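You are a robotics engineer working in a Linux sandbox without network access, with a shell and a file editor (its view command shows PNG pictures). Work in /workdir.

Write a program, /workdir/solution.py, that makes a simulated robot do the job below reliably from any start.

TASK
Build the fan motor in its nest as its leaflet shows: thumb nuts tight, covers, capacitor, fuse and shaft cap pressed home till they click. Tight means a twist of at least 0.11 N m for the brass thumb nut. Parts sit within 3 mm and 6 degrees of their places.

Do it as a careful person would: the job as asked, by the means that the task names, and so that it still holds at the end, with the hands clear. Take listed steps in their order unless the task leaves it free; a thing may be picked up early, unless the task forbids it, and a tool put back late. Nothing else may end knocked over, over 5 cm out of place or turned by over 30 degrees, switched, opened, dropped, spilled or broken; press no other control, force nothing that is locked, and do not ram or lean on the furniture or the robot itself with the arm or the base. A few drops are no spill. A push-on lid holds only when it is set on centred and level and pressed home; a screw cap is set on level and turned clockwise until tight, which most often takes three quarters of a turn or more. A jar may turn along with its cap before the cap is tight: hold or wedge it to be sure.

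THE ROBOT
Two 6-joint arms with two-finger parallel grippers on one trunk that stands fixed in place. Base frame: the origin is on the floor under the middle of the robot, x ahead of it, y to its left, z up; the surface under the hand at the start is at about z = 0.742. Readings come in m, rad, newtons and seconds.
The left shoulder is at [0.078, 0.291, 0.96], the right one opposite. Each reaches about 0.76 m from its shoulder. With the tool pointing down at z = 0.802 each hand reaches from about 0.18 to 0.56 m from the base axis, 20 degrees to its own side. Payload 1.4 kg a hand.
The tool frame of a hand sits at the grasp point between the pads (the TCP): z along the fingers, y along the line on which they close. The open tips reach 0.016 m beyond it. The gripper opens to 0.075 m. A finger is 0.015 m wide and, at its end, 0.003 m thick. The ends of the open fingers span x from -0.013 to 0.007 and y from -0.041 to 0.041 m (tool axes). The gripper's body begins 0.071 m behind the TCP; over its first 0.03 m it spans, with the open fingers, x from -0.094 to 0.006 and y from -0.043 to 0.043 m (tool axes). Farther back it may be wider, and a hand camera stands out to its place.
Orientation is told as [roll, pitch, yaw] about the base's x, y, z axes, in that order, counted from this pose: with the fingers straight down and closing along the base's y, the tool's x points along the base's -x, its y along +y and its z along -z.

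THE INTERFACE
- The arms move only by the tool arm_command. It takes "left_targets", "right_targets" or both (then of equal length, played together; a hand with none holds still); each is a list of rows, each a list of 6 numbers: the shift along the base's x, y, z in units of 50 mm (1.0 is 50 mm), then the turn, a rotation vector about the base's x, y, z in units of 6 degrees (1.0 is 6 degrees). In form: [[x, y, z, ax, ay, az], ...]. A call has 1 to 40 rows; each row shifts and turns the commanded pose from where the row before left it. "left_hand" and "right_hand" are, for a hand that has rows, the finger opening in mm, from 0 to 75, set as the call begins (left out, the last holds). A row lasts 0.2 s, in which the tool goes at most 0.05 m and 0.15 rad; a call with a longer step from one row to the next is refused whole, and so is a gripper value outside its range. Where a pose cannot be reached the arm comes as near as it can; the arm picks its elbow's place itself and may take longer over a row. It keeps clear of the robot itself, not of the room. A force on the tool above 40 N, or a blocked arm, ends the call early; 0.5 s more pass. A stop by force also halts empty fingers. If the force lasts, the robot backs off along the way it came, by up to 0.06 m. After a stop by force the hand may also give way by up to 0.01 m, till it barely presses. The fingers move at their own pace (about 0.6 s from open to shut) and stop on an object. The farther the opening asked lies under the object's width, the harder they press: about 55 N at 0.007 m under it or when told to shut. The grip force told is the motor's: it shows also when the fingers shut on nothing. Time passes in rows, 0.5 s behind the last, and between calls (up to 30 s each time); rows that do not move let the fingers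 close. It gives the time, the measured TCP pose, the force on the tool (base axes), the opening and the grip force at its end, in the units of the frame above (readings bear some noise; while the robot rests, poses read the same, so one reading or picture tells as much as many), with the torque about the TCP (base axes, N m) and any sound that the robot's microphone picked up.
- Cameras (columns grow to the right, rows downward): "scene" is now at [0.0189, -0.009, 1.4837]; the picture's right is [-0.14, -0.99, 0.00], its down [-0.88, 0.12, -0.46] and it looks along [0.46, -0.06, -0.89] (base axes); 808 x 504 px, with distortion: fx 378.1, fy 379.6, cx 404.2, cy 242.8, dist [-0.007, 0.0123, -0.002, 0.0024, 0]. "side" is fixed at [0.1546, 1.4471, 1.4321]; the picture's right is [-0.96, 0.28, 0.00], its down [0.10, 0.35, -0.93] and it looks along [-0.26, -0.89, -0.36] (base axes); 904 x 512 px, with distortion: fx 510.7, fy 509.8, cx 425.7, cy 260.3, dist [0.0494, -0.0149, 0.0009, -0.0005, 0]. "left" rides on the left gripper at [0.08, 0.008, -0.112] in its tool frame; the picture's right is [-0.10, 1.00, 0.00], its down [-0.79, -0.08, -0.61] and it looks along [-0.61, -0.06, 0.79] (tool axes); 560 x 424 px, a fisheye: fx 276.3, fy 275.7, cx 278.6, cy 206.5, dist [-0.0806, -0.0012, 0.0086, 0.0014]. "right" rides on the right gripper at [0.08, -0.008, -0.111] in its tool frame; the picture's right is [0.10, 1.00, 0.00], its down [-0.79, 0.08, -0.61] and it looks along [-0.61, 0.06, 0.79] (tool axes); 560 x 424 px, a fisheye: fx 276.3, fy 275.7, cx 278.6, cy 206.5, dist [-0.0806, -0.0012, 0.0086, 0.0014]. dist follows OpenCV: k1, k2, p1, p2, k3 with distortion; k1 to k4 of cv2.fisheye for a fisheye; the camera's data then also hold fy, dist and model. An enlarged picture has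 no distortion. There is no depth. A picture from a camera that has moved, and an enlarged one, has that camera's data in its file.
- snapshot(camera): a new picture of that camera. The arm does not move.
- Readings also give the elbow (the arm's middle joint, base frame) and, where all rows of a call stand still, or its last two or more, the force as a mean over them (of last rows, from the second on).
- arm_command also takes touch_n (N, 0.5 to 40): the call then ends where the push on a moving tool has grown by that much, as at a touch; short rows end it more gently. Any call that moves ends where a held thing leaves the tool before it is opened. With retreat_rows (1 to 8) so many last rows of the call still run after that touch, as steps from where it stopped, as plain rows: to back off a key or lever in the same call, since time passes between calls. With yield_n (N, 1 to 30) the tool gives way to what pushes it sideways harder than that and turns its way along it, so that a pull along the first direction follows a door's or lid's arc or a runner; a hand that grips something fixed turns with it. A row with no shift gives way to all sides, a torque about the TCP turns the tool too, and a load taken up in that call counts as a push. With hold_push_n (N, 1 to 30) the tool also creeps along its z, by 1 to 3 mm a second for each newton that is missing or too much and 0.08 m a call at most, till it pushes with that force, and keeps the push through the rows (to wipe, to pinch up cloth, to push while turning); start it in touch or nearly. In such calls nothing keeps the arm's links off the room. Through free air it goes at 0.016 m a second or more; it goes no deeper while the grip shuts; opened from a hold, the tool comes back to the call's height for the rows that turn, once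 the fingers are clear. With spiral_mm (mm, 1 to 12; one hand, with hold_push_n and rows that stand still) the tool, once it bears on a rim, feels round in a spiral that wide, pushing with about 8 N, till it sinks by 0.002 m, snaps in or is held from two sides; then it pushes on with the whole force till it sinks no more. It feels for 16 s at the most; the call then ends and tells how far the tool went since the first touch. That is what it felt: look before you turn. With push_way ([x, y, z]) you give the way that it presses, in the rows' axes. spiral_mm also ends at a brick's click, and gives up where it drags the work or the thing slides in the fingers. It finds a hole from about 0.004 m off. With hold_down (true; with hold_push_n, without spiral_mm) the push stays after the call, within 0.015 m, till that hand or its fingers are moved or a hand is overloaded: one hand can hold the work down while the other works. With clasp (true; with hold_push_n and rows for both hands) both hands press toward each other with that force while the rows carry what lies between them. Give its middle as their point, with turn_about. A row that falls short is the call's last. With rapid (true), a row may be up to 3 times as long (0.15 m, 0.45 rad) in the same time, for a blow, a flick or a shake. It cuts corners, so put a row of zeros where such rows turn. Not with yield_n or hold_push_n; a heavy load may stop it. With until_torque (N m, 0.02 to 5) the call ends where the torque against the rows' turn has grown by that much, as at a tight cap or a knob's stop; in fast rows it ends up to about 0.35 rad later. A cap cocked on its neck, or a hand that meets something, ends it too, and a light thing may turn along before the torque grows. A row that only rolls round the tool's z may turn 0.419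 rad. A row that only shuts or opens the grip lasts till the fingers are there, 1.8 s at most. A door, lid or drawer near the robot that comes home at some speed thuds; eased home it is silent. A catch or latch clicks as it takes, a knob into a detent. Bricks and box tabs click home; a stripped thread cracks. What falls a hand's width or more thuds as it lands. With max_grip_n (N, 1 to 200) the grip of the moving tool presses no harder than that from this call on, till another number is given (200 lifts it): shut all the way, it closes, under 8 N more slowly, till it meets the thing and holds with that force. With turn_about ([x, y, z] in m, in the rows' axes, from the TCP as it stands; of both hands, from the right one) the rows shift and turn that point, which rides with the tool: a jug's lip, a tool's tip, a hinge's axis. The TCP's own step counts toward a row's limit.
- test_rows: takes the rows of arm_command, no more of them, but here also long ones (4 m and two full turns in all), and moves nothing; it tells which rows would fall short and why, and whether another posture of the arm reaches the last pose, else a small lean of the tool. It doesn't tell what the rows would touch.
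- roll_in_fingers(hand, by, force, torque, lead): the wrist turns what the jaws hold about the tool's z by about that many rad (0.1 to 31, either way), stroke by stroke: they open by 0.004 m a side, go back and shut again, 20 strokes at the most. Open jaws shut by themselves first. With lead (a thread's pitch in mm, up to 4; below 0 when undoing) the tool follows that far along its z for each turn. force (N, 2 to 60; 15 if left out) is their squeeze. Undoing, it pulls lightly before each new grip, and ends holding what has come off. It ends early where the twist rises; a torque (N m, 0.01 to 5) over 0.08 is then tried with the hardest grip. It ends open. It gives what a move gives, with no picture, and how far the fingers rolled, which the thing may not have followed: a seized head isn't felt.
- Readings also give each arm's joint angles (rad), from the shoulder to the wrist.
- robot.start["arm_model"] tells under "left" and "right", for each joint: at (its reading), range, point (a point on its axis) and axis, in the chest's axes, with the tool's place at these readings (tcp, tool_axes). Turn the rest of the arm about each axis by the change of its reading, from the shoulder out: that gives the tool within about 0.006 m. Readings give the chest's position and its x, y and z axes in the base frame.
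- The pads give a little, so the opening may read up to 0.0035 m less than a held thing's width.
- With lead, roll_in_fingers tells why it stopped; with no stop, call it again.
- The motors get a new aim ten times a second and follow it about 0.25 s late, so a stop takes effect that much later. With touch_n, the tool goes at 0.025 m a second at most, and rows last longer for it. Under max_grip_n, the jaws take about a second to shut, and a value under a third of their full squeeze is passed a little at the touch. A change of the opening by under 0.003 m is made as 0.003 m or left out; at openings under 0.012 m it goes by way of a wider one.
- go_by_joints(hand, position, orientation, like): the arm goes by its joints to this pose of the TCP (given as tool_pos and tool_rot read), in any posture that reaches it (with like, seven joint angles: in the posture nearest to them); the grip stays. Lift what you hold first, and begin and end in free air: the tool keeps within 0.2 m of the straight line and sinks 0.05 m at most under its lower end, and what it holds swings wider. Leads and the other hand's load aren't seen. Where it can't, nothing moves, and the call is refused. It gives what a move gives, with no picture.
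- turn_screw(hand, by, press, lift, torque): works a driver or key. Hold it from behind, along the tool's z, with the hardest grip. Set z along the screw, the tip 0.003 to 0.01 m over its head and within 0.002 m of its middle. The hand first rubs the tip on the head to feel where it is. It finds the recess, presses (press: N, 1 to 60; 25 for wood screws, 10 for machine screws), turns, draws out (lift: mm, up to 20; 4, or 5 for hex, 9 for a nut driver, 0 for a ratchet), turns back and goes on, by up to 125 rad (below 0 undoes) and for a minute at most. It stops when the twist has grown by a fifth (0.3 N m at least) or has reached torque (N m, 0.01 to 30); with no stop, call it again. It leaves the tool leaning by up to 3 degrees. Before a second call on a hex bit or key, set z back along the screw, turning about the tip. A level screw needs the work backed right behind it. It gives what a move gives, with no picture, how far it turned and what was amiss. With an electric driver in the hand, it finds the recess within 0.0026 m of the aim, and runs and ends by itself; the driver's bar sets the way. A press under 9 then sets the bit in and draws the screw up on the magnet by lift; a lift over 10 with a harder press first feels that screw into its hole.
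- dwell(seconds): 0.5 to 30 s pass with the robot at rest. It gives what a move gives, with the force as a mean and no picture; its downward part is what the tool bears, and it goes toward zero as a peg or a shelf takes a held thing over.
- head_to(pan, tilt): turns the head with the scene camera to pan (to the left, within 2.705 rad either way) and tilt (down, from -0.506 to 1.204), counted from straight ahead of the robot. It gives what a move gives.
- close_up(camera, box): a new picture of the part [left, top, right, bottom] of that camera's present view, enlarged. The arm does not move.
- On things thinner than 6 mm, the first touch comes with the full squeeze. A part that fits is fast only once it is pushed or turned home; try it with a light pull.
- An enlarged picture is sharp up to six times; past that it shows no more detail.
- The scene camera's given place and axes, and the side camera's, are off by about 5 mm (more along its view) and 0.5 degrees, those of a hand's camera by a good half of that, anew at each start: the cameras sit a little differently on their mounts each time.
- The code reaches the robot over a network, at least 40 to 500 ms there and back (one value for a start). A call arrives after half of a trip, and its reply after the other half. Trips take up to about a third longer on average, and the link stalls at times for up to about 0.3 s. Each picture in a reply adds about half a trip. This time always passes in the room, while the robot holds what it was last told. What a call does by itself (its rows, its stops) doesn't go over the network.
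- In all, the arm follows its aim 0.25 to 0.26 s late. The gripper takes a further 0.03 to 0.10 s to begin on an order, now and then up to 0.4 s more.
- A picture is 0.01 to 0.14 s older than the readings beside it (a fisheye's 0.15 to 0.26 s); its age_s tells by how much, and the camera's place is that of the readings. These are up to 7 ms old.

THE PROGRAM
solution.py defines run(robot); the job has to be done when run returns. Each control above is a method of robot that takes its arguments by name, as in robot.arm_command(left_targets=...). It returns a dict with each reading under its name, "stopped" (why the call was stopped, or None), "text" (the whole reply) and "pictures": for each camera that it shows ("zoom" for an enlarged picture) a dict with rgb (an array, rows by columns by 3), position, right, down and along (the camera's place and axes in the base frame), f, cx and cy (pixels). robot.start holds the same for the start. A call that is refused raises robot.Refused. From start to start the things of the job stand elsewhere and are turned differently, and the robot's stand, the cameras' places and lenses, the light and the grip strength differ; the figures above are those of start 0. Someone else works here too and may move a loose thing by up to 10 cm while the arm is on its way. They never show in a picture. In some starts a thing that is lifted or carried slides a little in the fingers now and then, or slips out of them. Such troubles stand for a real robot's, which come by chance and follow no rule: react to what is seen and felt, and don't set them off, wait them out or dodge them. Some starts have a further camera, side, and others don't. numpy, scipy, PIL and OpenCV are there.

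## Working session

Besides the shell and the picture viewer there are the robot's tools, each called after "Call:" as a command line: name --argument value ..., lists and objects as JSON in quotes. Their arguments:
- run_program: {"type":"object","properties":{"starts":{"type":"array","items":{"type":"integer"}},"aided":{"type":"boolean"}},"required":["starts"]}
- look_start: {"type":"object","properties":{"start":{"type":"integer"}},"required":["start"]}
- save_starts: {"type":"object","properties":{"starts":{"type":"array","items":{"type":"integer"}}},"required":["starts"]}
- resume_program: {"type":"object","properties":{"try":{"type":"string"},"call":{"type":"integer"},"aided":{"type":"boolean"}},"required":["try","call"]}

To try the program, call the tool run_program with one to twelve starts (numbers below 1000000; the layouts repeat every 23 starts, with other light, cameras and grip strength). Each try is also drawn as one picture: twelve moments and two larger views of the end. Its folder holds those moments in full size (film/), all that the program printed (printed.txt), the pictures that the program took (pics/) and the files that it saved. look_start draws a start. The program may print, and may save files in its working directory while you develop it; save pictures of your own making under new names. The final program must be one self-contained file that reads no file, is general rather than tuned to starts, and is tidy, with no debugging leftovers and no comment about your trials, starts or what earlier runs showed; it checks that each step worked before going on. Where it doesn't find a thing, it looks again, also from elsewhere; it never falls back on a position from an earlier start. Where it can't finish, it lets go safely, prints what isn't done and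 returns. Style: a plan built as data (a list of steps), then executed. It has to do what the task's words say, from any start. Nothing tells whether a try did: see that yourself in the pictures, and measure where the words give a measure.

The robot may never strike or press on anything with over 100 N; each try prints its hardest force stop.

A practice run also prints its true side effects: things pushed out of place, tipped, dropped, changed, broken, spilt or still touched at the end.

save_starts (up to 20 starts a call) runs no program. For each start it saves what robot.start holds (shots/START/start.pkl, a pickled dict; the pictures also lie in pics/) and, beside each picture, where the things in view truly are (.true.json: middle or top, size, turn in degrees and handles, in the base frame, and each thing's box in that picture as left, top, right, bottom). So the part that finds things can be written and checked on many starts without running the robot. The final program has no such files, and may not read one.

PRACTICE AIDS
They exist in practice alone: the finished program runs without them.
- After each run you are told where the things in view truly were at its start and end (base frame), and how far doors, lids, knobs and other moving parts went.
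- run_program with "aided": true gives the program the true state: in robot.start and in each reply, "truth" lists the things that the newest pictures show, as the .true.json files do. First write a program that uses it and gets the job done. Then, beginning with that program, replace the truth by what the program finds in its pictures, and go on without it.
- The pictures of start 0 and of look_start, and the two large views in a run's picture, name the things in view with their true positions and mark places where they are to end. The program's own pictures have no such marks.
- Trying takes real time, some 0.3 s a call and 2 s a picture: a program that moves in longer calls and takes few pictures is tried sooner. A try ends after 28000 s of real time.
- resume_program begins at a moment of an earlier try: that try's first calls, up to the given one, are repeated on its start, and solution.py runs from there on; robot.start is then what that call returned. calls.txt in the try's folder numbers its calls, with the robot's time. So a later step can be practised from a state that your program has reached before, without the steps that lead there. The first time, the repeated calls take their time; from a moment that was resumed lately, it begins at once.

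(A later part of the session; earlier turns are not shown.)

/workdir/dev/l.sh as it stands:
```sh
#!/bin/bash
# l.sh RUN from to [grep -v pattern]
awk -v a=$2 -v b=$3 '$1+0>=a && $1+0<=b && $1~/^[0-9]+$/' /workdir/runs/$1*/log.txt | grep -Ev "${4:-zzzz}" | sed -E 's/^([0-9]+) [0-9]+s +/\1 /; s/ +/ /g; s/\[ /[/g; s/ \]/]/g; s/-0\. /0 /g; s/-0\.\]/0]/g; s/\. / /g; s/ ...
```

```bash
cd /workdir; cat src/70_skills.py
```

```text
# ---------------------------------------------------------------- taking and setting down

def lookout(bench, thing, plan):
    """From where, in a thing's frame, the hand sees it before a grasp: back along the fingers, and higher for a better view."""
    hand, T = plan.hand, bench.pose(thing)
    back = np.clip(0.03 - carry(inverse(plan.grasp), thing.kind.corners)[:, 2].min(), 0.035, 0.09)
    tools = [moved(T @ plan.grasp @ pose(-UP * back), UP * rise) for rise in np.arange(0, 0.09, 0.02)]
    points, others, obstacles = carry(T, thing.kind.skin), bench.bodies(bench.present([thing])), bench.obstacles([thing])

    def merit(tool):
        eye = (tool @ bench.belief[hand.mount])[:3, 3]
        return (in_sight(eye, points, others).mean() + 0.6 * min(unit(eye - points.mean(0))[2], 0.5) - 2 * tool[2, 3]
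                + hand.reaches(tool, 0.02) + 100 * clearance(gripper(plan.opening), tool, obstacles, 0.006))

    return inverse(T) @ max(tools, key=merit)


def approach(bench, thing, plan):
    """Brings the open hand over a thing, by sight; tells whether the thing rests as the plan took it to."""
    hand, over = plan.hand, lookout(bench, thing, plan)
    travel(bench, hand, bench.pose(thing) @ over, plan.opening)
    for _ in range(3):
        if not bench.recognise(hand, thing):
            return False
        if np.linalg.norm((bench.pose(thing) @ over - hand.true())[:3, 3]) < 3 * MM:
            break
        hand.settle(hand.line(bench.pose(thing) @ over, 0.01))
    return True


def descend(bench, thing, plan):
    """Lowers the open fingers round a thing, with another look if the joints have far to go; gives the pose aimed at."""
    hand, tool, rises = plan.hand, bench.pose(thing) @ plan.grasp, (0.028, 0.014)
    if np.linalg.norm(hand.joints(tool) - hand.q) > 0.25:
        hand.glide(*(moved(tool, way_out(tool) * rise) for rise in (0.032, 0.022)))
        bench.look(hand, thing)
        tool, rises = bench.pose(thing) @ plan.grasp, (0.02, 0.014)
    for rises, within in ((rises, (1.3, 1.3, 4)), ((-2 * MM * plan.rough,), (1.8, 1.8, 1.5))):
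        hand.glide(*(moved(tool, way_out(tool) * rise) for rise in rises))
        hand.home_in(PAD, carry(tool, PAD) + way_out(tool) * rises[-1], within)
    return tool


def take(bench, thing, plan):
    """Grips a thing over which the hand stands, and lifts it; tells whether it sits in the fingers as was planned."""
    hand, kind, tool = plan.hand, thing.kind, descend(bench, thing, plan)
    thing.missed += (tool,)
    overlap = carry(bench.pose(thing), kind.corners)[:, 2].max() - carry(tool, FINGERTIPS)[:, 2].min()
    if (hand.true() - tool)[2, 3] > np.clip(overlap - 3.5 * MM, 5 * MM, 9 * MM):
        hand.withdraw(0.035)
        raise Trouble(f"the fingers do not get down to the {thing.name}")
    hand.grip(plan.width - kind.squash * MM, LIGHT_GRIP if plan.rough else FULL_GRIP)
    thing.hidden, thing.home = False, bench.pose(thing)[:3, 3] if thing.home is None else thing.home
    if not (min(kind.jaws) * MM if plan.rough else plan.width) - 7 * MM < hand.width < plan.width + 2 * MM:
        let_go(bench, hand, min(plan.opening, hand.width + 8 * MM), (0.035,))
        raise Trouble(f"the fingers did not close on the {thing.name}")
    held, thing.missed = inverse(hand.true()) @ bench.pose(thing), ()
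    middle = carry(held, kind.middle)
    bench.put(thing, moved(held, [0, -middle[1], 0]), bench.IN_HAND, hand)
    hand.burden = kind.weight, middle
    if kind.squash < 10:
        across = np.r_[held[1, :3], 0]
        thing.strain = np.eye(4) + np.outer(across, across) * ((hand.width + MM) / plan.width - 1)
    hand.settle(hand.line(moved(hand.true(), UP * 0.035), 0.008))
    if plan.rough:
        return True
    bench.check_hold(hand, thing)
    return bench.read_marks(hand, thing) and angle_between(bench.belief[thing][:3, 2], held[:3, 2]) < 12 * DEG


def let_go(bench, hand, opening, rises):
    """Opens the fingers and draws the hand off."""
    for thing in bench.things:
        if thing.holder is hand:
            bench.put(thing, bench.pose(thing), spread(0.7, 1))
    hand.burden = None
    hand.send([hand.q + hand.bias(hand.q)] * 2)
    hand.grip(opening)
    hand.withdraw(*rises)


def set_aside(bench, thing, plan, unseen=False):
    """Sets a held thing down on the mat."""
    hand, goal = plan.hand, plan.tool @ inverse(plan.grasp)
    travel(bench, hand, moved(plan.tool, UP * 0.02))
    if not unseen:
        bench.belief.loosen(thing, bench.IN_HAND)
        bench.check_hold(hand, thing)
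    tool = goal @ inverse(bench.belief[thing])
    if not hand.reaches(tool, 0) or clearance(gripper(hand.width), tool, bench.obstacles(), 0.01) < 0:
        tool = plan.tool
    tool = moved(grounded(thing, tool, bench.belief[thing]), -UP * MM)
    hand.rub(tool, PAD, 1, 0, hand.line(tool, 3 * MM))
    if not unseen and (hand.true() - tool)[2, 3] > 13 * MM:
        bench.shunned.append(goal[:3, 3])
        hand.rise(0.03)
        raise Trouble(f"something is in the way where the {thing.name} was to be set down")
    let_go(bench, hand, plan.width + 14 * MM, (0.035,))
    middles = (carry(T, thing.kind.middle) for T in (bench.pose(thing), goal))
    bench.put(thing, moved(goal, np.subtract(*middles) * [1, 1, 0]), bench.ON_TABLE)


def put_aside(bench, thing, avoid=(), roughest=np.inf):
    """Brings a thing to a roomy place on the mat; tells whether there was a way to."""
    plan = plan_aside(bench, thing, avoid) or plan_rough(bench, thing, avoid, roughest)
    if plan and approach(bench, thing, plan):
        set_aside(bench, thing, plan if take(bench, thing, plan) else plan_held(bench, thing), plan.rough)
        if plan.rough:
            thing.lost = True
            clear_hands(bench)
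            bench.survey()
    return plan is not None


def make_room(bench, thing, goals=()):
    """Shifts what keeps the hand from a thing or its goals, or the thing itself, or at last the stand; tells whether it could."""
    def shifted(movable, places, **how):
        others, wanted = hindrances(bench, thing, functools.partial(places, bench, thing, **how), movable)
        return any(put_aside(bench, other, wanted) for other in others)

    parts, everything = bench.loose([thing]), [one for one in bench.present([thing]) if not one.built]
    if goals and not easiest(sum(ends_of(bench, thing, bench.obstacles([thing, *parts]), goals), [])):
        return False
    return (shifted(parts, starts_of) or shifted(parts, ends_of, goals=goals) or put_aside(bench, thing, roughest=6)
            or shifted(everything, starts_of) or shifted(everything, starts_of, rough=True) or put_aside(bench, thing))


def hiding_places(bench, kind):
    """Yields places where a thing was sought in vain, and then others that cover what the head camera cannot see."""
    places = [place for sought, place in bench.doubts if sought is kind][-2:]
    cells = bench.unseen[np.linalg.norm(bench.unseen - bench.pose(bench.nest)[:3, 3], axis=1) < 0.42]
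    while places or len(cells):
        place = places.pop() if places else cells[cKDTree(cells).query_ball_point(cells, 0.1, return_length=True).argmax()]
        cells = cells[np.linalg.norm(cells - place, axis=1) > 0.12]
        yield place


def seek(bench, name):
    """The loose thing of a name that is nearest to the nest; the hands' cameras look where the head's cannot."""
    for thorough, pitch in ((False, -0.6), (True, 0)):
        for place in hiding_places(bench, KINDS[name]):
            if bench.nearest_loose(name):
                break
            hand = min(bench.hands, key=lambda one: np.linalg.norm(one.base - place))
            with tolerated():
                travel(bench, hand, vantage(bench, hand, place, 0.28, 0, pitch))
                for found in bench.search(Survey(hand.picture(place[None], 0.14)), thorough, [(gripper(hand.width)[:3], hand.true())]):
                    found.hidden = True
    if not (thing := bench.nearest_loose(name)):
        raise Trouble(f"no {name} is in sight")
    return thing


def fetch(bench, name, goals):
    """Gets a thing of a name into a hand, so that it can be brought to one of its goals; gives it and the plan for that."""
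    thing = seek(bench, name)
    for _ in range(9):
        plan = plan_carry(bench, thing, goals)
        if plan is None:
            if not make_room(bench, thing, goals):
                raise Trouble(f"no grasp brings the {name} to its place")
            thing = seek(bench, name)
        elif approach(bench, thing, plan):
            if not take(bench, thing, plan) or plan.final:
                plan = plan_held(bench, thing, goals)
            if plan.final:
                return thing, plan
            set_aside(bench, thing, plan)
    raise Trouble(f"the {name} was taken up too often")


def clear_hands(bench):
    """Puts down what the hands hold and takes them out of the way."""
    for thing in bench.present():
        hand = thing.holder
        for unseen in (False, False, True):
            if thing.holder and hand.width > min(thing.kind.jaws) * MM / 2:
                with tolerated():
                    set_aside(bench, thing, plan_held(bench, thing), unseen)
        if thing.holder and hand.width <= min(thing.kind.jaws) * MM / 2:
            thing.holder, thing.lost, hand.burden = None, True, None
    for hand in bench.hands:
        park(bench, hand)
```

```bash
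cd /workdir; cat src/72_fitting.py
```

```text
# ---------------------------------------------------------------- fitting a part

class Fitting:
    """A held part on its way down into its seat."""

    OFFSETS = np.array([(0, 0), (0, 0), (1.3, 0), (-1.3, 0), (0, 1), (0, -1), (2.4, 0), (-2.4, 0), (1.2, 1.2), (-1.2, -1.2),
                        (1.2, -1.2), (-1.2, 1.2)]) * MM

    def __init__(self, bench, thing, step, plan):
        self.bench, self.thing, self.step, self.plan, self.hand = bench, thing, step, plan, plan.hand
        self.goal = plan.tool @ inverse(plan.grasp)
        self.seat = pose(carry(bench.pose(bench.nest), np.array(step.seat) * MM), turn_onto(self.goal[:3, 2], UP) @ self.goal[:3, :3])
        self.drops = self.goal[2, 3] > self.seat[2, 3] + 2 * MM
        self.leans = angle_between(self.goal[:3, 2], UP) > 2.5 * DEG
        self.shallow = step.lead < 4
        self.guide = bench.last_built(step.guide)
        self.widest = min(0.45 * thing.kind.bulk.half.min(), 7 * MM)

    @property
    def point(self):
        return self.bench.belief[self.thing][:3, 3]

    def foot(self):
        return self.bench.pose(self.thing)[:3, 3]

    def height(self):
        return self.foot()[2] - TABLE_Z

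    def proud(self):
        """How far the part is over its seat."""
        return self.foot()[2] - self.seat[2, 3]

    def target(self, height, guided=False):
        """The place of the part's foot at a height over the table; if guided, on the axis of the part that it meets."""
        place = np.r_[self.goal[:2, 3], TABLE_Z + height]
        if guided and self.guide is not self.bench.nest:
            place[:2] = carry(self.bench.pose(self.guide), UP * self.guide.kind.height)[:2]
        return place

    def tool(self, place):
        return pose(place, self.goal[:3, :3]) @ inverse(self.bench.belief[self.thing])

    def look(self, place):
        bench = self.bench
        bench.orient(self.hand)
        bench.belief.loosen(self.thing, bench.IN_HAND / 9)
        bench.check_hold(self.hand, self.thing, [place - UP * 0.015])
        bench.study(self.hand, bench.view, self.guide)
        if clearance(gripper(self.hand.width), self.tool(self.goal[:3, 3]), bench.obstacles(), 0) < -4 * MM:
            raise Trouble(f"the {self.thing.name} has moved in the fingers")

    def line_up(self, height):
        for _ in range(4):
            self.look(self.target(height, True))
            over = self.target(height + 8 * MM, True)
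            tilt = np.linalg.norm(vector_of(self.bench.pose(self.thing) @ inverse(self.goal)))
            if np.linalg.norm((self.foot() - over) * [1, 1, 0.5]) < 3.5 * MM and tilt < 2 * DEG:
                break
            self.hand.settle(self.hand.line(self.tool(over), 0.01))

    def inside(self, gate, guided):
        """Whether the part is seen to be in a gate. Of a shallow one, its height alone does not tell."""
        miss = self.foot() - self.target(gate - self.step.lead * MM, guided)
        if not self.shallow:
            return np.linalg.norm(miss[:2]) < 6 * MM and self.height() < gate - 2.2 * MM
        miss[2], ray = max(miss[2] - (self.goal - self.seat)[2, 3], 0), unit(self.foot() - self.hand.camera()[:3, 3])
        return np.linalg.norm(miss - ray * (miss @ ray) / 2) < 1.4 * MM

    def enter(self, gate, guided):
        """Pokes the part into a gate; if it meets the rim, rubs it about there until it sinks in or is caught in the middle."""
        hand, drift, extra, trail, on_rim = self.hand, np.zeros(3), np.zeros(3), [], False
        sight = spin(2, heading(self.foot() - hand.camera()[:3, 3]))[:, :2]
        for k, offset in enumerate(self.OFFSETS):
            place = self.target(gate, guided) + sight @ offset
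            if not on_rim:
                if k or abs(self.height() - gate - 7 * MM) > 4 * MM:
                    hand.glide(self.tool(place + UP * 7 * MM))
                hand.home_in(self.point, place + UP * 7 * MM, (1, 1, 4))
                hand.glide(self.tool(place - drift - UP * min(self.step.lead, 4) * MM))
                if not self.shallow and self.inside(gate, guided):
                    return
                drift = np.clip(drift + (self.foot() - place) * [0.5, 0.5, 0], -3 * MM, 3 * MM)
            if self.step.gently:
                hand.rub(self.tool(place - drift - UP * 4 * MM), self.point, 0, 0)
            else:
                hand.rub(self.tool(place + extra - UP * MM), self.point, 1.2 + 0.1 * k, min((1 + k) * MM, self.widest))
            self.look(place)
            aside = np.linalg.norm((self.foot() - self.target(gate, guided))[:2])
            trail.append(self.foot())
            caught = k > 2 and aside < 1.5 * MM and np.ptp(trail[-3:], axis=0).max() < 0.5 * MM and self.height() < gate + MM
            if caught or self.inside(gate, guided):
                return
            on_rim = not self.step.gently and (aside < 4 * MM or self.height() > gate + MM)
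            if on_rim:
                extra = np.clip(extra + (place - self.foot()) * [0.5, 0.5, 0], -4 * MM, 4 * MM)
            else:
                hand.rise(gate + 7 * MM - self.height())
        self.thing.sure = -1.0 if self.thing.sure < 3 else 2.0
        raise Trouble(f"the {self.thing.name} does not go in")

    def lower(self, height, force):
        """Lets the part down to a height, where it bears on what it meets; tells whether a loose-fitting one got there."""
        tool = self.tool(self.target(height))
        self.hand.rub(tool, self.point, force, force * 2 * MM, self.hand.line(tool, 3 * MM))
        if self.height() > height + 3.5 * MM and not self.step.tight:
            self.look(self.target(height))
            return self.height() < height + 3.5 * MM
        return True

    def run(self):
        gates, end = np.array(self.step.gates) * MM, self.goal[2, 3] - TABLE_Z
        top = max(self.step.top * MM, end)
        travel(self.bench, self.hand, self.tool(self.target(top + 12 * MM, True)))
        try:
            self.line_up(top)
            for _ in range(3):
                for k, gate in enumerate(gates):
                    if end + 2 * MM < gate < self.height() + 6 * MM:
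                        self.enter(gate, k == 0)
                if self.shallow or self.lower(end, 0 if self.drops else 2):
                    return
            raise Trouble(f"the {self.thing.name} does not go down")
        except Trouble:
            self.hand.rise(max(0, top + 12 * MM - self.height()))
            raise

    def release(self):
        """Opens the fingers as far as there is room, and draws them off little by little."""
        hand, obstacles = self.hand, self.bench.obstacles()
        tools = [moved(hand.true(), UP * rise) for rise in (0, 0.012, 0.025)]
        roomy = (opening for opening in np.minimum(hand.width + np.arange(15, 7, -1) * MM, 0.075)
                 if min(clearance(gripper(opening), tool, obstacles, 0.003) for tool in tools) > 2 * MM)
        let_go(self.bench, hand, next(roomy, self.plan.opening), (0.008, 0.016, 0.025) if self.shallow else (0.025,))

    def accept(self):
        """Takes the part to be as low as its seat, which the camera cannot tell so well."""
        self.bench.belief.values[self.thing] = moved(self.bench.pose(self.thing), -UP * self.proud())

    def sits(self, proud, lean):
        """Whether the part is at most so many mm over its seat, and leans by at most so many degrees."""
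        return self.proud() < proud * MM and angle_between(self.bench.pose(self.thing)[:3, 2], UP) < lean * DEG

    def inspect(self):
        """Looks how the part sits once it is let go, from elsewhere too if it does not show well."""
        bench, hand, thing = self.bench, self.hand, self.thing
        hand.settle([hand.q])
        for swivel in (None, -0.6, 0.6):
            bench.put(thing, self.seat, spread((0.8, 0.8, 2), (2, 2, 1)))
            if swivel:
                travel(bench, hand, vantage(bench, hand, self.foot(), 0.17, swivel, 0.3))
            bench.orient(hand)
            if bench.look(hand, thing, spread(3, 6), need=0.45) or thing.clicked:
                return
            merit, rival = bench.leaning(hand, thing, (14, 28))
            if merit > 0.62:
                bench.put(thing, rival, bench.LEANING)
                return
        thing.lost, thing.built = True, False
        raise Trouble(f"the {thing.name} is not in its seat")

    def thumb(self, most, ahead, aside):
        """Presses with the fingertips on the part, which was let go, some mm off its middle as seen from the arm."""
        bench, hand, turn = self.bench, self.hand, self.plan.tool[:3, :3]
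        opening, height = np.array(self.thing.kind.thumb) * MM
        tip = FINGERTIPS[np.argmin(FINGERTIPS @ turn[2])]
        shift = spin(2, heading(self.foot() - hand.base)) @ (ahead, aside, 0) * MM
        touch = pose(carry(bench.pose(self.thing), UP * height) + shift - turn @ tip, turn)
        if np.linalg.norm((touch - hand.true())[:3, 3]) > 0.05:
            travel(bench, hand, moved(touch, UP * 0.06), self.plan.opening)
        hand.settle(hand.line(moved(touch, UP * 8 * MM), 0.008))
        hand.grip(opening)
        bench.orient(hand)
        hand.sounds = ""
        hand.rub(touch, tip, 1.5, 0, hand.line(touch, 3 * MM))
        self.press(moved(touch, -UP * self.proud()), tip, most)
        hand.grip(self.plan.opening)
        hand.glide(moved(touch, UP * 0.02))

    def press(self, tool, point, most):
        """Pushes a point of the tool down ever harder, until there is a click; then eases off."""
        hand, force, aim = self.hand, 0, tool
        while force < most and not hand.clicked():
            aim = moved(tool, UP * max(0, (carry(hand.true(), point) - carry(tool, point))[2]))
            force = 0 if hand.push(aim, point, np.linspace(force, force + 4, 4)[1:]) else force + 4
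            if not force:
                break
        hand.push(aim, point, np.linspace(force, 0, 4))
        self.thing.clicked |= hand.clicked()
```

```bash
cd /workdir; cat src/90_plan.py src/75_screw.py
```

```text
# ---------------------------------------------------------------- the plan

@dataclass
class Look:
    """Map the table from the head, with the hands out of sight."""

    def __str__(self):
        return "find the nest and the parts"

    def do(self, bench):
        for hand in bench.hands:
            hand.move([hand.rest])
        bench.survey()


@dataclass
class Calibrate:
    """Learn an arm's errors from a few views of the nest."""
    side: str

    def __str__(self):
        return f"find the {self.side} hand's true place"

    def do(self, bench):
        calibrate(bench, next(hand for hand in bench.hands if hand.side == self.side))


@dataclass
class Place:
    """Fetch a part and set it into its seat."""
    part: str
    seat: tuple             # where its foot ends, in the nest's frame (mm)
    gates: tuple            # heights of its foot at which it has to find a way in (mm)
    guide: str = "nest"     # what it meets at the first gate
    over: float = 0.0       # the height of what it must be lifted over, if that is above the first gate (mm)
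    drops: tuple = (0,)     # how far over its seat it may be let go, where the fingers cannot follow (mm)
    tilts: tuple = (0,)     # how far it may lean about the nest's y when let go, to keep the fingers off the posts (deg)
    lead: float = 4.0       # how far it slips into a gate without being pushed (mm)
    tight: bool = False     # whether it has to be pushed in
    left: tuple = (2.5, 5)  # how far over its seat (mm) and how much cocked (deg) it may be left
    gently: bool = False    # whether its guide is loose, and must not be rubbed on

    def __str__(self):
        return f"set the {self.part} in"

    @property
    def top(self):
        return max(self.over, self.gates[0])

    def goals(self, bench):
        seat, half = bench.pose(bench.nest) @ pose(np.array(self.seat) * MM), KINDS[self.part].bulk.half[0]
        return [(seat @ pose(UP * (drop * MM + half * abs(tilt) * DEG), spin(1, tilt * DEG)),
                 (self.top - self.seat[2] - drop + 14) * MM, drop / 3 + abs(tilt) / 2) for drop in self.drops for tilt in self.tilts]

    def do(self, bench):
        thing, plan = fetch(bench, self.part, self.goals(bench))
        plan.hand.sounds = ""
        fitting = thing.fitting = Fitting(bench, thing, self, plan)
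        fitting.run()
        if self.tight and not (fitting.drops or fitting.leans):
            fitting.press(fitting.tool(fitting.seat[:3, 3]), fitting.point, 24)
        fitting.release()
        fitting.inspect()
        if not thing.clicked and not fitting.sits(*self.left):
            raise Trouble(f"the {self.part} does not sit right")
        if not self.tight and fitting.sits(2.5, 5):
            fitting.accept()
        thing.built = True
        bench.placed.append(thing)


@dataclass
class Gather:
    """Bring the parts nearer that the motor would shut off once it is built up."""

    def __str__(self):
        return "gather the parts behind the nest"

    @staticmethod
    def shut_off(bench, thing):
        places = [step for step in PLAN if isinstance(step, Place)]
        turn = max(k for k, step in enumerate(places) if step.part == thing.name)
        motor = np.vstack([carry(bench.pose(bench.nest), KINDS[step.part].skin + np.array(step.seat) * MM) for step in places[:turn + 1]])
        obstacles = np.r_[bench.obstacles(bench.loose()), np.c_[motor, np.full(len(motor), 6 * MM)]]
        return not easiest(sum(starts_of(bench, thing, obstacles), []))

    def do(self, bench):
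        for _ in range(8):
            if not any(self.shut_off(bench, thing) and make_room(bench, thing) for thing in bench.loose()):
                break


@dataclass
class PutBack:
    """Return the wooden stand, unturned, if it had to make way."""

    def __str__(self):
        return "put the stand back"

    def do(self, bench):
        home = bench.stand.home
        if home is not None and np.linalg.norm((T := bench.pose(seek(bench, "stand")))[:3, 3] - home) > 15 * MM:
            set_aside(bench, *fetch(bench, "stand", [(pose(home, T[:3, :3]), 0.035, 0)]))


@dataclass
class Press:
    """Press a part home, if it is not yet: till it clicks or, if it has no catch, till it is seen to be down."""
    part: str
    clicks: bool = True
    force: float = 28.0     # N, at first; later tries are harder and off the middle, in case the part is cocked

    def __str__(self):
        return f"press the {self.part} home"

    def do(self, bench):
        if not bench.placed[-1].built:
            bench.placed[-1].fitting.step.do(bench)
        thing = bench.placed[-1]
        for more, ahead, aside in ((0, 0, 0), (2, 3.5, 0), (4, 1.5, 2), (4, 1.5, -2), (6, -2, 0), (8, 4.5, 0)):
            if thing.clicked or not self.clicks and thing.fitting.sits(1.5, 4):
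                break
            thing.fitting.thumb(self.force + more, ahead, aside)
            thing.fitting.inspect()
        if not thing.clicked and not thing.fitting.sits(2.5, 5):
            thing.built = False
            raise Trouble(f"the {self.part} does not go home")
        if self.clicks and not thing.clicked:
            print(f"The {self.part} is seen to be down, but no click was heard.")
        thing.fitting.accept()


@dataclass
class Screw:
    """Screw the nut that was set on last down tight."""
    seat: tuple

    def __str__(self):
        return "screw the thumb nut tight"

    def do(self, bench):
        screw_down(bench, bench.last_built("nut"), carry(bench.pose(bench.nest), np.array(self.seat) * MM))


TRIES = 7
SHAFT_TOP = 149.3
PLAN = [
    Look(), Calibrate("left"), Calibrate("right"),
    Place("fuse", (-66, 0, 13), (17,), tilts=(0, -4, -8), lead=2.6, tight=True, left=(12, 10)), Press("fuse"),
    Place("capacitor", (66, 0, 13), (17,), tilts=(0, 4, 8), lead=2.4, tight=True, left=(12, 10)), Press("capacitor"),
    Place("bush", (0, 0, 13), (23.1,), lead=1.2, tight=True, left=(12, 5)), Press("bush", clicks=False),
    Place("felt ring", (0, 0, 13), (33,), drops=(10, 14), tight=True, left=(12, 22)),
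    Press("felt ring", clicks=False, force=4),
    Place("black cover", (0, 0, 13), (29,), "felt ring", drops=(0, 3, 6, 10), tight=True, left=(12, 5)), Press("black cover"),
    Place("spacer", (0, 0, 35.5), (38,), "black cover", lead=2.5, left=(4.5, 16)), Press("spacer", clicks=False, force=2),
    Gather(),
    Place("stator", (0, 0, 38), (88,)),
    Place("rotor", (0, 0, 14.3), (47.5,), "spacer", over=80, gently=True),
    Place("spacer", (0, 0, 70), (SHAFT_TOP,), "rotor", drops=(0, 4, 8)),
    Place("shield", (0, 0, 68), (133.5, 100), "rotor"),
    *(step for x, y in POSTS for step in (Place("nut", (x, y, 92.3), (100,)), Screw((x, y, 86.8)))),
    Place("bush", (0, 0, 86.8), (SHAFT_TOP,), "rotor", tight=True, left=(12, 5)), Press("bush", clicks=False),
    Place("felt ring", (0, 0, 86.8), (106.8,), "rotor", over=SHAFT_TOP, drops=(10, 14), tight=True, left=(12, 22)),
    Press("felt ring", clicks=False, force=4),
    Place("blue cover", (0, 0, 86.8), (128.8, 102.8), "rotor", over=SHAFT_TOP, drops=(0, 3, 6, 10), tight=True, left=(12, 5)),
    Press("blue cover"),
    Place("shaft cap", (0, 0, 129.5), (SHAFT_TOP,), "rotor", tight=True, left=(12, 5)), Press("shaft cap"),
    PutBack(),
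]


def perform(bench, step):
    """Does a step, with a fresh look at the table after each mishap; tells whether it worked."""
    for _ in range(TRIES):
        with tolerated():
            if not any(hand.burden for hand in bench.hands):
                step.do(bench)
                return True
        with tolerated():
            clear_hands(bench)
            bench.survey()
    return False


def run(robot):
    bench = Bench(robot, [step.part for step in PLAN if isinstance(step, Place)])
    for k, step in enumerate(PLAN):
        if not perform(bench, step):
            print("Not done:", "; ".join(map(str, PLAN[k:])))
            break
    with tolerated():
        clear_hands(bench)


# ---------------------------------------------------------------- screwing a nut down

TIGHT = 0.125       # N m
THREAD_PITCH = 0.8 * MM
NUT_OPENING = 26 * MM
STROKE_STEP = 7.5 * DEG
BRIEF_SHAKE = np.array([1.5, 1.5, -1.3, -1.3, 1, 1, -0.6, -0.6, 0])


def widest_stroke(bench, nut, seat):
    """The hand that can turn a nut farthest in one go, its pose at the stroke's start, and the stroke's angle."""
    grasps, yaws = grasps_of(nut.kind), np.arange(np.pi, -np.pi, -STROKE_STEP / 2)
    obstacles = bench.obstacles([nut])
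    obstacles = obstacles[(obstacles[:, 2] > seat[2] + 2 * MM) & (np.linalg.norm((obstacles[:, :3] - seat)[:, :2], axis=1) > 4 * MM)]
    best = -np.inf, None, None, 0
    for hand, lean in itertools.product(bench.hands, range(17)):
        tools = np.array([pose(seat, spin(2, heading(seat - hand.base) + yaw)) @ grasps.tools[33 + lean] for yaw in yaws])
        reached = hand.reaches(np.array([tools, pose(UP * 0.03) @ tools]), 0.08).all(0)
        gaps = np.array([ok and clearance(gripper(NUT_OPENING), tool, obstacles, 0.005) for ok, tool in zip(reached, tools)])
        bent = hand.joints(tools)[:, 2] > -0.55
        for fit, risk in (((gaps > 4 * MM) & bent, 0), (gaps > 4 * MM, 0.35), (gaps > 1.5 * MM, 0.75)):
            for run in np.split(np.arange(len(fit)), np.nonzero(np.diff(fit))[0] + 1):
                run = run[max(0, len(run) - 49) // 2:][:49]
                merit = np.log(len(run)) - 0.02 * lean - 0.25 * (hand is not nut.fitting.hand) - risk
                if fit[run[0]] and len(run) > 4 and merit > best[0]:
                    best = merit, hand, tools[run[0]], (len(run) - 1) * STROKE_STEP / 2
    if best[1] is None:
        raise Trouble("no hand can turn the nut")
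    return best[1:]


def turn_nut(hand, start, seat, sweep, angle):
    """Strokes a nut clockwise by an angle, or till the fingers slip on it; gives the twist that it then bears."""
    def arc(end, step, rise=0):
        turns = np.linspace(0, end, round(end / step) + 1)
        return hand.joints(np.array([motion(np.r_[UP * rise, -UP * turn], seat) @ start for turn in turns]))

    def ready():
        """Brings the open fingers to the stroke's start, from above if they are caught; tells whether they got there."""
        hand.anchor()
        for within in (4, 4, 4.5, 5, 5.5):
            if np.linalg.norm((hand.true() - start)[:3, 3]) < within * MM:
                return True
            if hand.pressed():
                hand.glide(moved(hand.true(), UP * 12 * MM), moved(start, UP * 12 * MM))
            hand.settle(hand.line(start, 6 * MM))
        return False

    def stroke(opening, legs):
        """Turns leg by leg, opens and goes back a little higher; gives the twist after each leg for which the hold was good."""
        twists = []
        if ready():
            for leg in legs:
                if hand.move(leg, opening) or abs(hand.width - max(opening, 17 * MM)) > 2 * MM:
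                    break
                twists.append(hand.wrench[5])
            back = raised[np.abs(whole - hand.q).sum(1).argmin()::-1]
            hand.settle([*[hand.aim - hand.bias(hand.aim)] * len(legs[:3]), *back, whole[0]], NUT_OPENING, BRIEF_SHAKE)
        return twists

    def measure():
        """The twist in a short stroke, less that which the arm feels with open fingers."""
        idle, loaded = stroke(NUT_OPENING, steps[::2])[1:], stroke(0, steps)[3:]
        return np.mean(loaded) - np.mean(idle) if idle and loaded else 0

    whole, raised = arc(sweep, STROKE_STEP), arc(sweep, STROKE_STEP, min(sweep * 5, 7) * MM)
    steps = arc(min(sweep, 32 * DEG), 4 * DEG)[:, None]
    for _ in range(int(angle / sweep) + 1):
        twists = stroke(0, [whole])
        if not twists:
            break
        if twists[0] > 0.1 and (twist := measure()) > TIGHT:
            return twist
    return measure()


def screw_down(bench, nut, seat):
    """Turns a nut until it is tight, and sees between whiles how far it has gone down."""
    hand, start, sweep = widest_stroke(bench, nut, seat)
    over, twist = moved(start, UP * 0.024), 0
    travel(bench, hand, over, NUT_OPENING)
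    for _ in range(8):
        bench.orient(hand)
        if not bench.choose(hand, nut, [pose(seat + UP * rise * MM) for rise in (0, 3, 6)], spread((0.7, 0.7, 1.5), 1)):
            raise Trouble("the nut is not on its post")
        height = bench.pose(nut)[2, 3] - seat[2]
        if twist > TIGHT and height < 1.5 * MM:
            return
        hand.settle(hand.line(start, 6 * MM))
        twist = turn_nut(hand, start, seat, sweep, 2 * np.pi * (max(height, 0) / THREAD_PITCH + 2))
        lifted = moved(hand.true(), UP * (over - hand.true())[2, 3])
        hand.settle([*hand.line(lifted, 6 * MM), *hand.line(over, 0.01, lifted)])
    raise Trouble("the nut does not come tight")
```

```bash
cd /workdir; cat src/50_hand.py
```

```text
# ---------------------------------------------------------------- a hand: an arm with its errors and its camera

def way_out(tool):
    """The direction in which open fingers come off what lies between them: up, and sideways too if the hand is rolled."""
    closing = tool[:3, 1]
    return unit(UP - closing * closing[2]) if abs(closing[2]) > 0.2 else UP


class Hand(Arm):
    """Moves and looks in the table's true frame, by what is believed of the arm's errors."""

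    DRAG = np.array([4, 10, 9.5, 6.5, 6.3, 7]) * 1e-3
    SHAKE = np.array([1.5, 1.5, -1.3, -1.3, 1.1, 1.1, -0.9, -0.9, 0.7, 0.7, -0.5, -0.5, 0, 0, 0])
    PLAY = np.array([2, 2.5, 2.5, 2, 1.2, 1]) * 1e-3
    WANDER = np.array([3, 6, 8, 6, 4, 4]) * 1e-3
    CENTRE = np.array([0.5, 0, TABLE_Z])

    def __init__(self, robot, side, belief):
        super().__init__(robot, side)
        self.belief = belief
        first = robot.start["pictures"][side]
        self.lens = {key: first[key] for key in ("f", "cx", "cy", "dist")}
        self.offsets, self.wander, self.play, self.mount = ((side, n) for n in ("offsets", "wander", "play", "mount"))
        self.errors = ["stand", self.offsets, self.wander, self.play, self.mount]
        belief.set(self.offsets, np.zeros(6), np.diag(np.array([0.025, 0.025, 0.04, 0.06, 0.04, 0.05]) ** 2))
        belief.set(self.wander, np.zeros(6), np.diag(self.WANDER ** 2))
        belief.set(self.play, np.zeros(6), np.diag(self.PLAY ** 2))
        belief.set(self.mount, inverse(self.reading) @ camera_of(first), spread(3, 0.4))
        self.trim, self.burden = np.zeros(6), None
        self.calibrated = False

    def error(self):
        return self.belief[self.offsets] + self.belief[self.wander] + self.belief[self.play]

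    def true(self, q=None):
        """The tool's true pose at these joint readings, or now."""
        return motion(self.belief["stand"], self.CENTRE) @ self.tool((self.q if q is None else q) + self.error())

    def joints(self, tools):
        """The joint readings at which the tool truly has these poses."""
        error = self.error()
        least_bend = self.LOW[2] + error[2] - self.STRAIGHT
        return self.solve(inverse(motion(self.belief["stand"], self.CENTRE)) @ tools, max(least_bend, 0.1)) - error

    def reaches(self, tools, margin=0.06):
        q = self.joints(tools)
        return (self.slack(q) > margin) & (q[..., 2] + self.error()[2] > self.LOW[2])

    def camera(self):
        return self.true() @ self.belief[self.mount]

    def picture(self, points, margin):
        """An enlarged view of some points and of a margin (m) round them."""
        local = carry(inverse(self.camera()), points)
        angle = np.minimum(np.arctan2(np.linalg.norm(local[:, :2], axis=1), local[:, 2]), 1.2)
        radius = self.lens["f"] * angle * (1 + self.lens["dist"][0] * angle ** 2)
        pixels = np.array([self.lens["cx"], self.lens["cy"]]) + unit(local[:, :2]) * radius[:, None]
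        pixels = np.clip(pixels, (70, 10), (490, 330))
        half = np.ptp(pixels, axis=0).max() / 2 + self.lens["f"] * margin / np.linalg.norm(local, axis=1).min()
        half = np.clip(half, 45, 165)
        middle = np.clip((pixels.min(0) + pixels.max(0)) / 2, half, (560 - half, 424 - half))
        box = np.r_[middle - half, middle + half].tolist()
        return View(self.robot.close_up(camera=self.side, box=box)["pictures"]["zoom"], self.camera(), spread((0, 0, 2), 0.7))

    def carrying(self, q):
        return self.forcing(q, UP * self.burden[0], self.burden[1]) if self.burden else 0

    def gearing(self, q):
        """How the trim acts on the joints. Its third part stretches the arm, by the same length at any bend of the elbow."""
        rates = np.eye(6)
        rates[:, 2] = self.STRETCH / max(np.sin((q[2] - self.STRAIGHT) / 2), 0.1)
        return rates

    def bias(self, q):
        """What the aim must differ from the joints for the arm to carry itself and its load."""
        return self.gearing(q) @ self.trim + self.carrying(q)

    def pressed(self):
        """Whether something pushes the tool aside or holds it up."""
        return np.linalg.norm(self.wrench[:2]) > 5 or self.wrench[2] > 2.5

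    def drag(self, q):
        """How far each joint trails its aim, by a friction that grows with the weight of the hand and its load."""
        return self.DRAG + 0.07 * np.abs(self.forcing(q, UP * 7, (-0.044, 0, -0.09)) + self.carrying(q))

    def swing(self, q):
        """A change of aim that just takes every joint through its friction."""
        return (self.drag(q) + 2e-3) * [1, 1, -1, 1, 1, 1]

    def leading(self, path):
        """Aims for a path that run ahead of it by each joint's friction."""
        aims, drag = [], self.drag(self.q)
        lead = self.aim - self.bias(self.q) - self.q
        for before, q in zip([self.q, *path], path):
            lead = np.clip(np.clip(lead, -drag, drag) + 12 * (q - before), -drag, drag)
            aims.append(q + self.bias(q) + lead)
        return aims

    def send(self, aims, opening=None, most_grip=FULL_GRIP):
        """Runs through joint aims, and lets the belief forget what the move has changed."""
        before, span = self.q, np.ptp(np.r_[[self.q], aims], axis=0)
        stopped = self.follow(aims, opening, most_grip)
        travel = np.maximum(np.abs(self.q - before), span - 2.6 * self.DRAG)
        for name, size, keep in ((self.play, self.PLAY, np.exp(-travel / 0.008)),
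                                 (self.wander, self.WANDER, np.full(6, np.exp(-np.linalg.norm(self.q - before) / 1.5)))):
            self.belief.fade(name, keep, size)
        return stopped

    def feel(self, aims):
        """Runs through joint aims in which nothing but a light touch is meant."""
        if "force" in (stopped := self.send(aims) or ""):
            raise Trouble(stopped)

    def move(self, path, opening=None):
        return self.send([q + self.bias(q) for q in path], opening)

    def line(self, goal, step, start=None):
        """Joint places along a straight way of the tool."""
        start = self.true() if start is None else start
        twist = twist_of(goal @ inverse(start), start[:3, 3])
        count = int(max(np.linalg.norm(twist[:3]) / step, np.linalg.norm(twist[3:]) / 0.1)) + 1
        return self.joints(np.array([motion(twist * (k + 1) / count, start[:3, 3]) @ start for k in range(count)]))

    def settle(self, path, opening=None, shake=SHAKE):
        """Runs a path in free air and ends with fading shakes, which take the joints through their friction."""
        swing = self.swing(path[-1])
        if stopped := self.move([*path, *(path[-1] + np.outer(shake, swing))], opening):
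            raise Trouble(stopped)
        if not self.pressed():
            miss = path[-1] - self.q
            share = np.clip(np.abs(miss / swing).max() / 2, 0.3, 0.8)
            self.trim = np.clip(self.trim + share * np.linalg.solve(self.gearing(self.q), miss), -0.016, 0.016)

    def glide(self, *tools):
        """Goes slowly and straight from pose to pose."""
        aims = self.leading(np.vstack([self.line(end, 4 * MM, start) for start, end in zip([None, *tools], tools)]))
        self.feel([*aims, aims[-1]])

    def rise(self, height):
        self.glide(moved(self.true(), UP * height))

    def withdraw(self, *distances):
        """Draws the fingers off what lies between them, with a halt at each distance."""
        start = self.true()
        for distance in distances:
            self.glide(moved(start, way_out(start) * distance))

    def rub(self, tool, point, force, radius, lead=()):
        """Touches down at a pose and bears on it, shaking and circling ever less, so that a held part feels about."""
        share, swing = np.linspace(0, 1, len(self.SHAKE)), self.swing(self.q)
        circle = spin(2, 16 * share + self.reply["time_s"])[:, :, 0] * radius * np.interp(share, (0, 0.2, 0.85), (0, 1, 0))[:, None]
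        path = self.joints(np.array([moved(tool, shift) for shift in circle]))
        self.feel([*self.leading(lead), *(q + self.bias(q) + self.forcing(q, -UP * force * min(1, 4 * part), point) + shake * swing
                                          for q, part, shake in zip(path, share, self.SHAKE))])

    def push(self, tool, point, forces):
        """Aims at a pose and pushes a point of the tool straight down on top of that, a row for each force."""
        q = self.joints(tool)
        return self.move([q + self.forcing(q, -UP * force, point) for force in forces])

    def home_in(self, point, place, within):
        """Nudges a point of the tool toward a place, till it is within some mm of it along each axis."""
        for _ in range(3):
            miss = place - carry(self.true(), point)
            if np.linalg.norm(miss / within) < MM or np.linalg.norm(self.wrench[:3]) > 5:
                break
            self.nudge(point, miss)

    def nudge(self, point, shift):
        """Shifts a point of the tool a little by shoulder and wrist alone, while friction holds the rest."""
        joints = [1, 3, 4]
        rates = self.jacobian(self.q + self.error(), point)[:3, joints]
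        step = np.zeros(6)
        step[joints] = np.linalg.solve(rates.T @ rates + 0.03 ** 2 * np.eye(3), rates.T @ shift)
        way, drag = np.sign(step), self.drag(self.q)
        slack = np.clip(0.9 * drag - (self.aim - self.bias(self.q) - self.q) * way, 0, 2.2 * drag)
        aim = self.aim + (way * slack + step) * (np.abs(step) > 1e-3)
        self.feel([(self.aim + aim) / 2, aim])

    def grip(self, opening, most=FULL_GRIP):
        self.send([self.aim] * (2 if most == FULL_GRIP else 7), opening, most)

    def clicked(self):
        return "snap" in self.sounds or "click" in self.sounds
```

```bash
cd /workdir; bash dev/l.sh 047_start173 1195 1312 'xxxx' | cut -c1-220
```

```text
1195 l measure.stroke 1 tcp [538.8 -25.2 847.1] F [4.1 -3.3 -1.6] w16.4 g59 Tz0.20
1196 l measure.stroke 1 tcp [538.9 -25.2 847.4] F [5.6 -3.9 -1.8] w16.4 g59 Tz0.21
1197 l measure.stroke 1 tcp [538.9 -24.9 847.3] F [5.4 -3.2 -1.4] w16.4 g59 Tz0.16
1198 l measure.stroke 1 tcp [538.9 -24.8 847] F [5.6 -3.8 -1.6] w16.4 g59 Tz0.16
1199 l measure.stroke 1 tcp [538.4 -25 847.3] F [7 -4.5 -3.8] w16.4 g59 Tz0.15
1200 l stroke.settle 18 tcp [532.8 -23.8 844] F [0.3 0 -1] w26.4 g0 Tz-0.06
1200 TWIST 0.142 sweep 120 lean 64 asked 8.4 turns
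1201 l screw_down.settle 21 tcp [536.8 -21.2 868.8] F [-0.5 -0.5 -0.2] w26.4 g0 
1202 see nest ok sup 0.73 n496 d [-8 -2.1 -0.6] [0.4 0.4 0.1] 
1203 see nut ok sup 0.75 n151 d [0.2 0.4 -2.6] [0.3 -0.6 0] at [-31.8 31.7 87.3] tilt [-0.2 -0.6] yaw 45.2
1203 ==== STEP 24 set the nut in
1203 PLAN nut left pitch 28>28 final True cost 3.0 open 32 goal at [-31.5 -31.5 92.3] tilt [0 0] yaw -0.0
1205 l approach.travel 2 tcp [523.7 -5.7 875.2] F [2.3 -2.6 0.6] w26.4 g0 
1206 l travel.settle 31 tcp [529.2 90.9 793.1] F [0.1 -0.2 0.5] w32.5 g0 
1207 see nut ok sup 0.86 n157 d [-1 -2.4 -1.4] [-0.1 0 -0.1] at [-96.9 102.9 0] tilt [-0.1 0] yaw 45.2
1208 l approach.settle 16 tcp [533.7 89.3 794.7] F [0.4 0 0.8] w32.5 g0 
1209 see nut ok sup 0.84 n157 d [0.4 -0.2 -0.5] [0 0 0] at [-96.8 103 0] tilt [-0.1 0] yaw 45.2
1210 l descend.glide 9 tcp [546.3 79.9 778.7] F [0 -0.7 1] w32.5 g0 
1211 l home_in.nudge 2 tcp [546.8 81 776.7] F [-0.2 0.1 1.2] w32.5 g0 
1212 l descend.glide 5 tcp [546.3 82.9 762.3] F [-1 -0.5 -0.1] w32.5 g0 
1213 l home_in.nudge 2 tcp [546.9 81.7 763.8] F [0.5 0.7 0.1] w32.5 g0 
1214 l take.grip 2 tcp [547 81.9 763.8] F [0.3 -0.8 0.5] w16.4 g59 
1215 l take.settle 20 at [-97.8 101.9 34.8] tilt [0.2 0.1] yaw 45.0 F [-1.3 -1 -0.3] w16.4 g59 
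1216 see nut ok sup 0.88 n182 d [-0.4 0.3 -1.1] [0.1 -0.1 0] at [-98.3 101.8 33.7] tilt [0.1 0] yaw 45.0
1216 PLAN nut left pitch 28>28 final True cost 0.2 open 23 goal at [-31.5 -31.5 92.3] tilt [0 0] yaw 30.0
1218 l travel.settle 26 at [-33 -32.3 111.5] tilt [0.2 -0.1] yaw 30.1 F [-0.8 1 -0.3] w16.4 g59 
1219 see nest ok sup 0.75 n595 d [1.4 0.2 1.3] [-0.3 -0.4 0.2] 
1220 see nut ok sup 0.79 n153 d [0.1 -0.1 -0.1] [-0.1 0 0] at [-33.6 -33.3 110.3] tilt [0.4 0.1] yaw 30.0
1220 see nest ok sup 0.78 n416 d [-0.3 0.3 0.4] [-0.1 -0.2 -0.1] 
1221 l home_in.nudge 2 at [-30.3 -31.2 109] tilt [0.3 -0.4] yaw 30.2 F [-2.5 1.7 0] w16.4 g59 
1222 l home_in.nudge 2 at [-33.8 -31.9 104.6] tilt [1.1 -0.4] yaw 30.2 F [-0.3 0.2 0] w16.4 g59 
1223 l home_in.nudge 2 at [-30.6 -31.6 106.8] tilt [0.4 -0.5] yaw 30.1 F [-3.1 2.7 -1] w16.4 g60 
1224 l enter.glide 4 at [-30.1 -31.5 94.5] tilt [0 -0.1] yaw 29.9 F [1.4 -1.3 -0.6] w16.4 g59 
1225 l lower.rub 16 at [-31.2 -33.6 90.9] tilt [-0.1 0.2] yaw 29.8 F [0.7 0.4 0.1] w16.4 g60 
1226 l release.let_go 2 tcp [497.6 -60.8 856.7] F [-1.8 0.7 -2.4] w16.4 g59 
1227 l let_go.grip 2 tcp [498.4 -61.4 858] F [-0.8 1.1 -0.8] w31.3 g0 
1228 l withdraw.glide 8 tcp [500 -60.4 883.2] F [-0.3 0.3 -0.7] w31.3 g0 
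1229 l inspect.settle 16 tcp [501.6 -61.1 884.4] F [0.6 -0.4 -1] w31.3 g0 
1230 see nest ok sup 0.76 n606 d [0.6 -0.5 0.9] [-0.2 -0.3 0.1] 
1231 see nut ok sup 0.85 n191 d [0.5 -0.3 -0.9] [-0.1 0.2 0] at [-31.3 -31.3 91.7] tilt [0.1 0.2] yaw 30.0
1231 ==== STEP 25 screw the thumb nut tight
1233 l travel.settle 32 tcp [492 -65.5 872.5] F [0.2 1.5 -0.4] w26.4 g0 
1234 see nest ok sup 0.76 n615 d [-8 -1.2 -1.2] [0.4 0.5 -0.2] 
1235 see nut ok sup 0.76 n221 d [0.1 -0.2 2.3] [-0.1 0.3 0] at [-31.3 -31.5 92] tilt [0.2 0.3] yaw 45.2
1236 l screw_down.settle 20 tcp [491.9 -65.6 847.6] F [-0.8 1.6 -0.8] w26.4 g0 
1238 l turn_nut.stroke 17 tcp [508.7 -54.8 849.8] F [0.4 0.1 0] w16.7 g59 Tz0.09
1239 l stroke.settle 28 tcp [490.5 -69.4 848.2] F [-0.6 1.3 0.1] w25.7 g0 Tz0.03
1241 l ready.settle 16 tcp [492.4 -64.4 844.5] F [0.6 -1.3 -0.3] w25.7 g0 
1242 l turn_nut.stroke 17 tcp [507.1 -55.4 847.1] F [-1 0.4 -1.9] w16.4 g59 Tz0.06
1243 l stroke.settle 28 tcp [485.3 -65 844.9] F [1.1 -1.3 -0.8] w26.4 g0 Tz0.01
1245 l ready.settle 17 tcp [493.4 -66.3 848.8] F [-0.9 1.7 -0.7] w26.4 g0 
1246 l turn_nut.stroke 17 tcp [508.3 -57.4 851] F [2.3 -3.1 -0.4] w16.4 g59 Tz0.01
1247 l stroke.settle 28 tcp [488.6 -67.2 850.4] F [-0.9 0 0.1] w26.4 g0 Tz0.04
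1249 l ready.settle 16 tcp [492.8 -66.7 843.9] F [-1.3 1.5 -0.7] w26.4 g0 
1250 l turn_nut.stroke 17 tcp [508.4 -53.7 847] F [-2.6 0.2 -1.8] w16.7 g59 Tz0.07
1251 l stroke.settle 28 tcp [489.5 -66.2 848.4] F [-0.8 2.2 0.2] w26.7 g0 Tz-0.01
1253 l ready.settle 16 tcp [493.7 -65.2 847.8] F [-0.2 0.5 -0.6] w26.7 g0 
1254 l turn_nut.stroke 17 tcp [509.5 -54.2 849.3] F [-0.7 -0.9 0.3] w16.7 g58 Tz0.05
1255 l stroke.settle 28 tcp [488.8 -67.3 850.8] F [0.1 -1.4 -0.6] w26.7 g0 Tz0.00
1257 l ready.settle 16 tcp [492.4 -66 849] F [-0.9 1.8 0.6] w26.7 g0 
1258 l turn_nut.stroke 17 tcp [507.1 -56.3 850.5] F [1 -0.8 -0.7] w16.7 g59 Tz0.05
1259 l stroke.settle 28 tcp [488.5 -67.3 848.4] F [0.3 -1.5 -0.2] w26.7 g0 Tz0.00
1261 l ready.settle 16 tcp [493.9 -65.5 847.1] F [-1.1 1.8 -0.3] w26.7 g0 
1262 l turn_nut.stroke 17 tcp [505.1 -56.5 849.1] F [-0.2 -1.6 0] w16.7 g59 Tz0.01
1263 l stroke.settle 28 tcp [488.2 -67.9 850.3] F [-1 2.2 -0.9] w25.7 g0 Tz0.00
1265 l ready.settle 16 tcp [495 -65.7 847.5] F [-0.2 -1.4 1.4] w25.7 g0 
1266 l turn_nut.stroke 17 tcp [498.7 -52.9 849.3] F [-4.8 2.3 0.7] w16.7 g59 Tz0.10
1267 l stroke.settle 28 tcp [487.8 -62.5 847.9] F [-0.4 1.2 -0.1] w26.7 g1 Tz0.01
1269 l ready.settle 17 tcp [492.3 -61.6 848.1] F [-1 0.7 1.5] w26.7 g1 
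1270 l ready.settle 16 tcp [493.4 -61.9 847.6] F [-0.9 0.8 0.5] w26.7 g1 
1271 l turn_nut.stroke 17 tcp [495.2 -56.7 851.8] F [-6.3 1.7 -1.6] w15.5 g59 Tz0.23
1272 l stroke.settle 28 tcp [492.2 -58.5 848.2] F [0.6 -1.7 0.3] w25.7 g1 Tz0.01
1274 l ready.settle 17 tcp [492.8 -58.7 847.8] F [1.1 0.5 2.9] w25.7 g0 
1275 l ready.glide 7 tcp [490.4 -59.7 850.6] F [0.5 2.4 -1.3] w25.7 g1 
1276 l ready.settle 17 tcp [492.2 -59.5 847.6] F [-0.4 2.3 2] w25.7 g1 
1277 l ready.settle 17 tcp [493.3 -58.9 848] F [0.9 3.1 1.1] w25.7 g1 
1278 l ready.settle 17 tcp [492.6 -59.7 847.8] F [-1.8 4.3 0] w25.7 g1 
1279 l ready.settle 17 tcp [492.9 -59.9 848.2] F [-0.3 1.1 2.1] w25.7 g1 
1281 l ready.settle 17 tcp [492.9 -60.2 848.2] F [-1.7 5 -0.7] w25.7 g1 
1282 l ready.glide 6 tcp [492.6 -75.4 860.7] F [-0.8 2.4 0.4] w25.7 g0 
1283 l ready.settle 18 tcp [492.5 -83 850.1] F [0.7 0.9 0] w25.7 g0 
1284 l ready.settle 18 tcp [492.8 -80.5 849.5] F [0.5 -3.7 1.2] w25.4 g0 
1285 l ready.settle 18 tcp [493.2 -79.4 848.7] F [-0.2 -3 2] w25.4 g0 
1286 l ready.settle 18 tcp [494 -78.6 848.2] F [-1.8 -2.4 1.4] w25.4 g0 
1288 l ready.settle 18 tcp [494.3 -78.6 848.2] F [-0.7 -3.7 0.9] w25.4 g0 
1289 l ready.settle 18 tcp [494.3 -78.5 848.2] F [-1.2 -2.5 0.5] w25.4 g0 
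1290 l ready.settle 18 tcp [495.6 -78.3 847.6] F [-1.4 -3.3 -0.1] w25.4 g0 
1291 l ready.settle 18 tcp [496 -78.1 847.7] F [-1.6 -1.8 -1.5] w25.4 g0 
1292 l ready.settle 18 tcp [495.9 -78 848.1] F [0.9 -5.6 -0.6] w25.4 g0 
1294 l ready.settle 18 tcp [496.3 -77.6 848] F [0.5 -4.6 2] w25.4 g0 
1295 l ready.settle 18 tcp [495.8 -77.6 848.2] F [0 -3.3 -0.5] w25.4 g0 
1296 l ready.settle 17 tcp [496 -77.4 848.2] F [1.1 -4.6 0.6] w25.4 g0 
1297 l ready.settle 17 tcp [496 -77.1 848] F [-0.3 -2.2 -1.1] w25.4 g0 
1298 l ready.settle 17 tcp [496 -77.5 848.3] F [0.8 -3.6 0.7] w25.4 g0 
1300 l ready.settle 17 tcp [496.1 -77.4 848.2] F [0.1 -4.9 1.4] w25.4 g0 
1301 l ready.settle 17 tcp [496.1 -77.4 848.2] F [1 -4.9 -0.2] w25.4 g0 
1302 l ready.glide 7 tcp [495.8 -76.3 851.7] F [0.4 -2.9 -1.5] w25.4 g0 
1303 l ready.settle 17 tcp [496.8 -77 850.9] F [0.1 -4.5 1.5] w25.4 g0 
1304 l ready.settle 18 tcp [496.8 -76.7 850.3] F [-0.6 -2 -0.2] w25.4 g0 
1305 l ready.settle 17 tcp [497.5 -76.9 850] F [0.4 -4.9 1.3] w25.4 g0 
1305 TWIST 0.000 sweep 124 lean 56 asked 8.5 turns
1306 l screw_down.settle 21 tcp [496.4 -52.1 860.6] F [0.3 -1.7 -0.1] w25.7 g0 
1307 see nest NO sup 0.27 n497 d [-7.5 -2.2 0.7] [0.3 0.5 -0.6] 
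1308 see nest NO sup 0.25 n491 d [-5.7 -0.8 1.1] [0.2 1.1 -0.7] 
1308 PRINT Trouble: the hand's camera does not find the nest
1309 l clear_hands.park 29 tcp [115.7 509 1008.8] F [0.9 -0.1 0.5] w25.7 g0 
```

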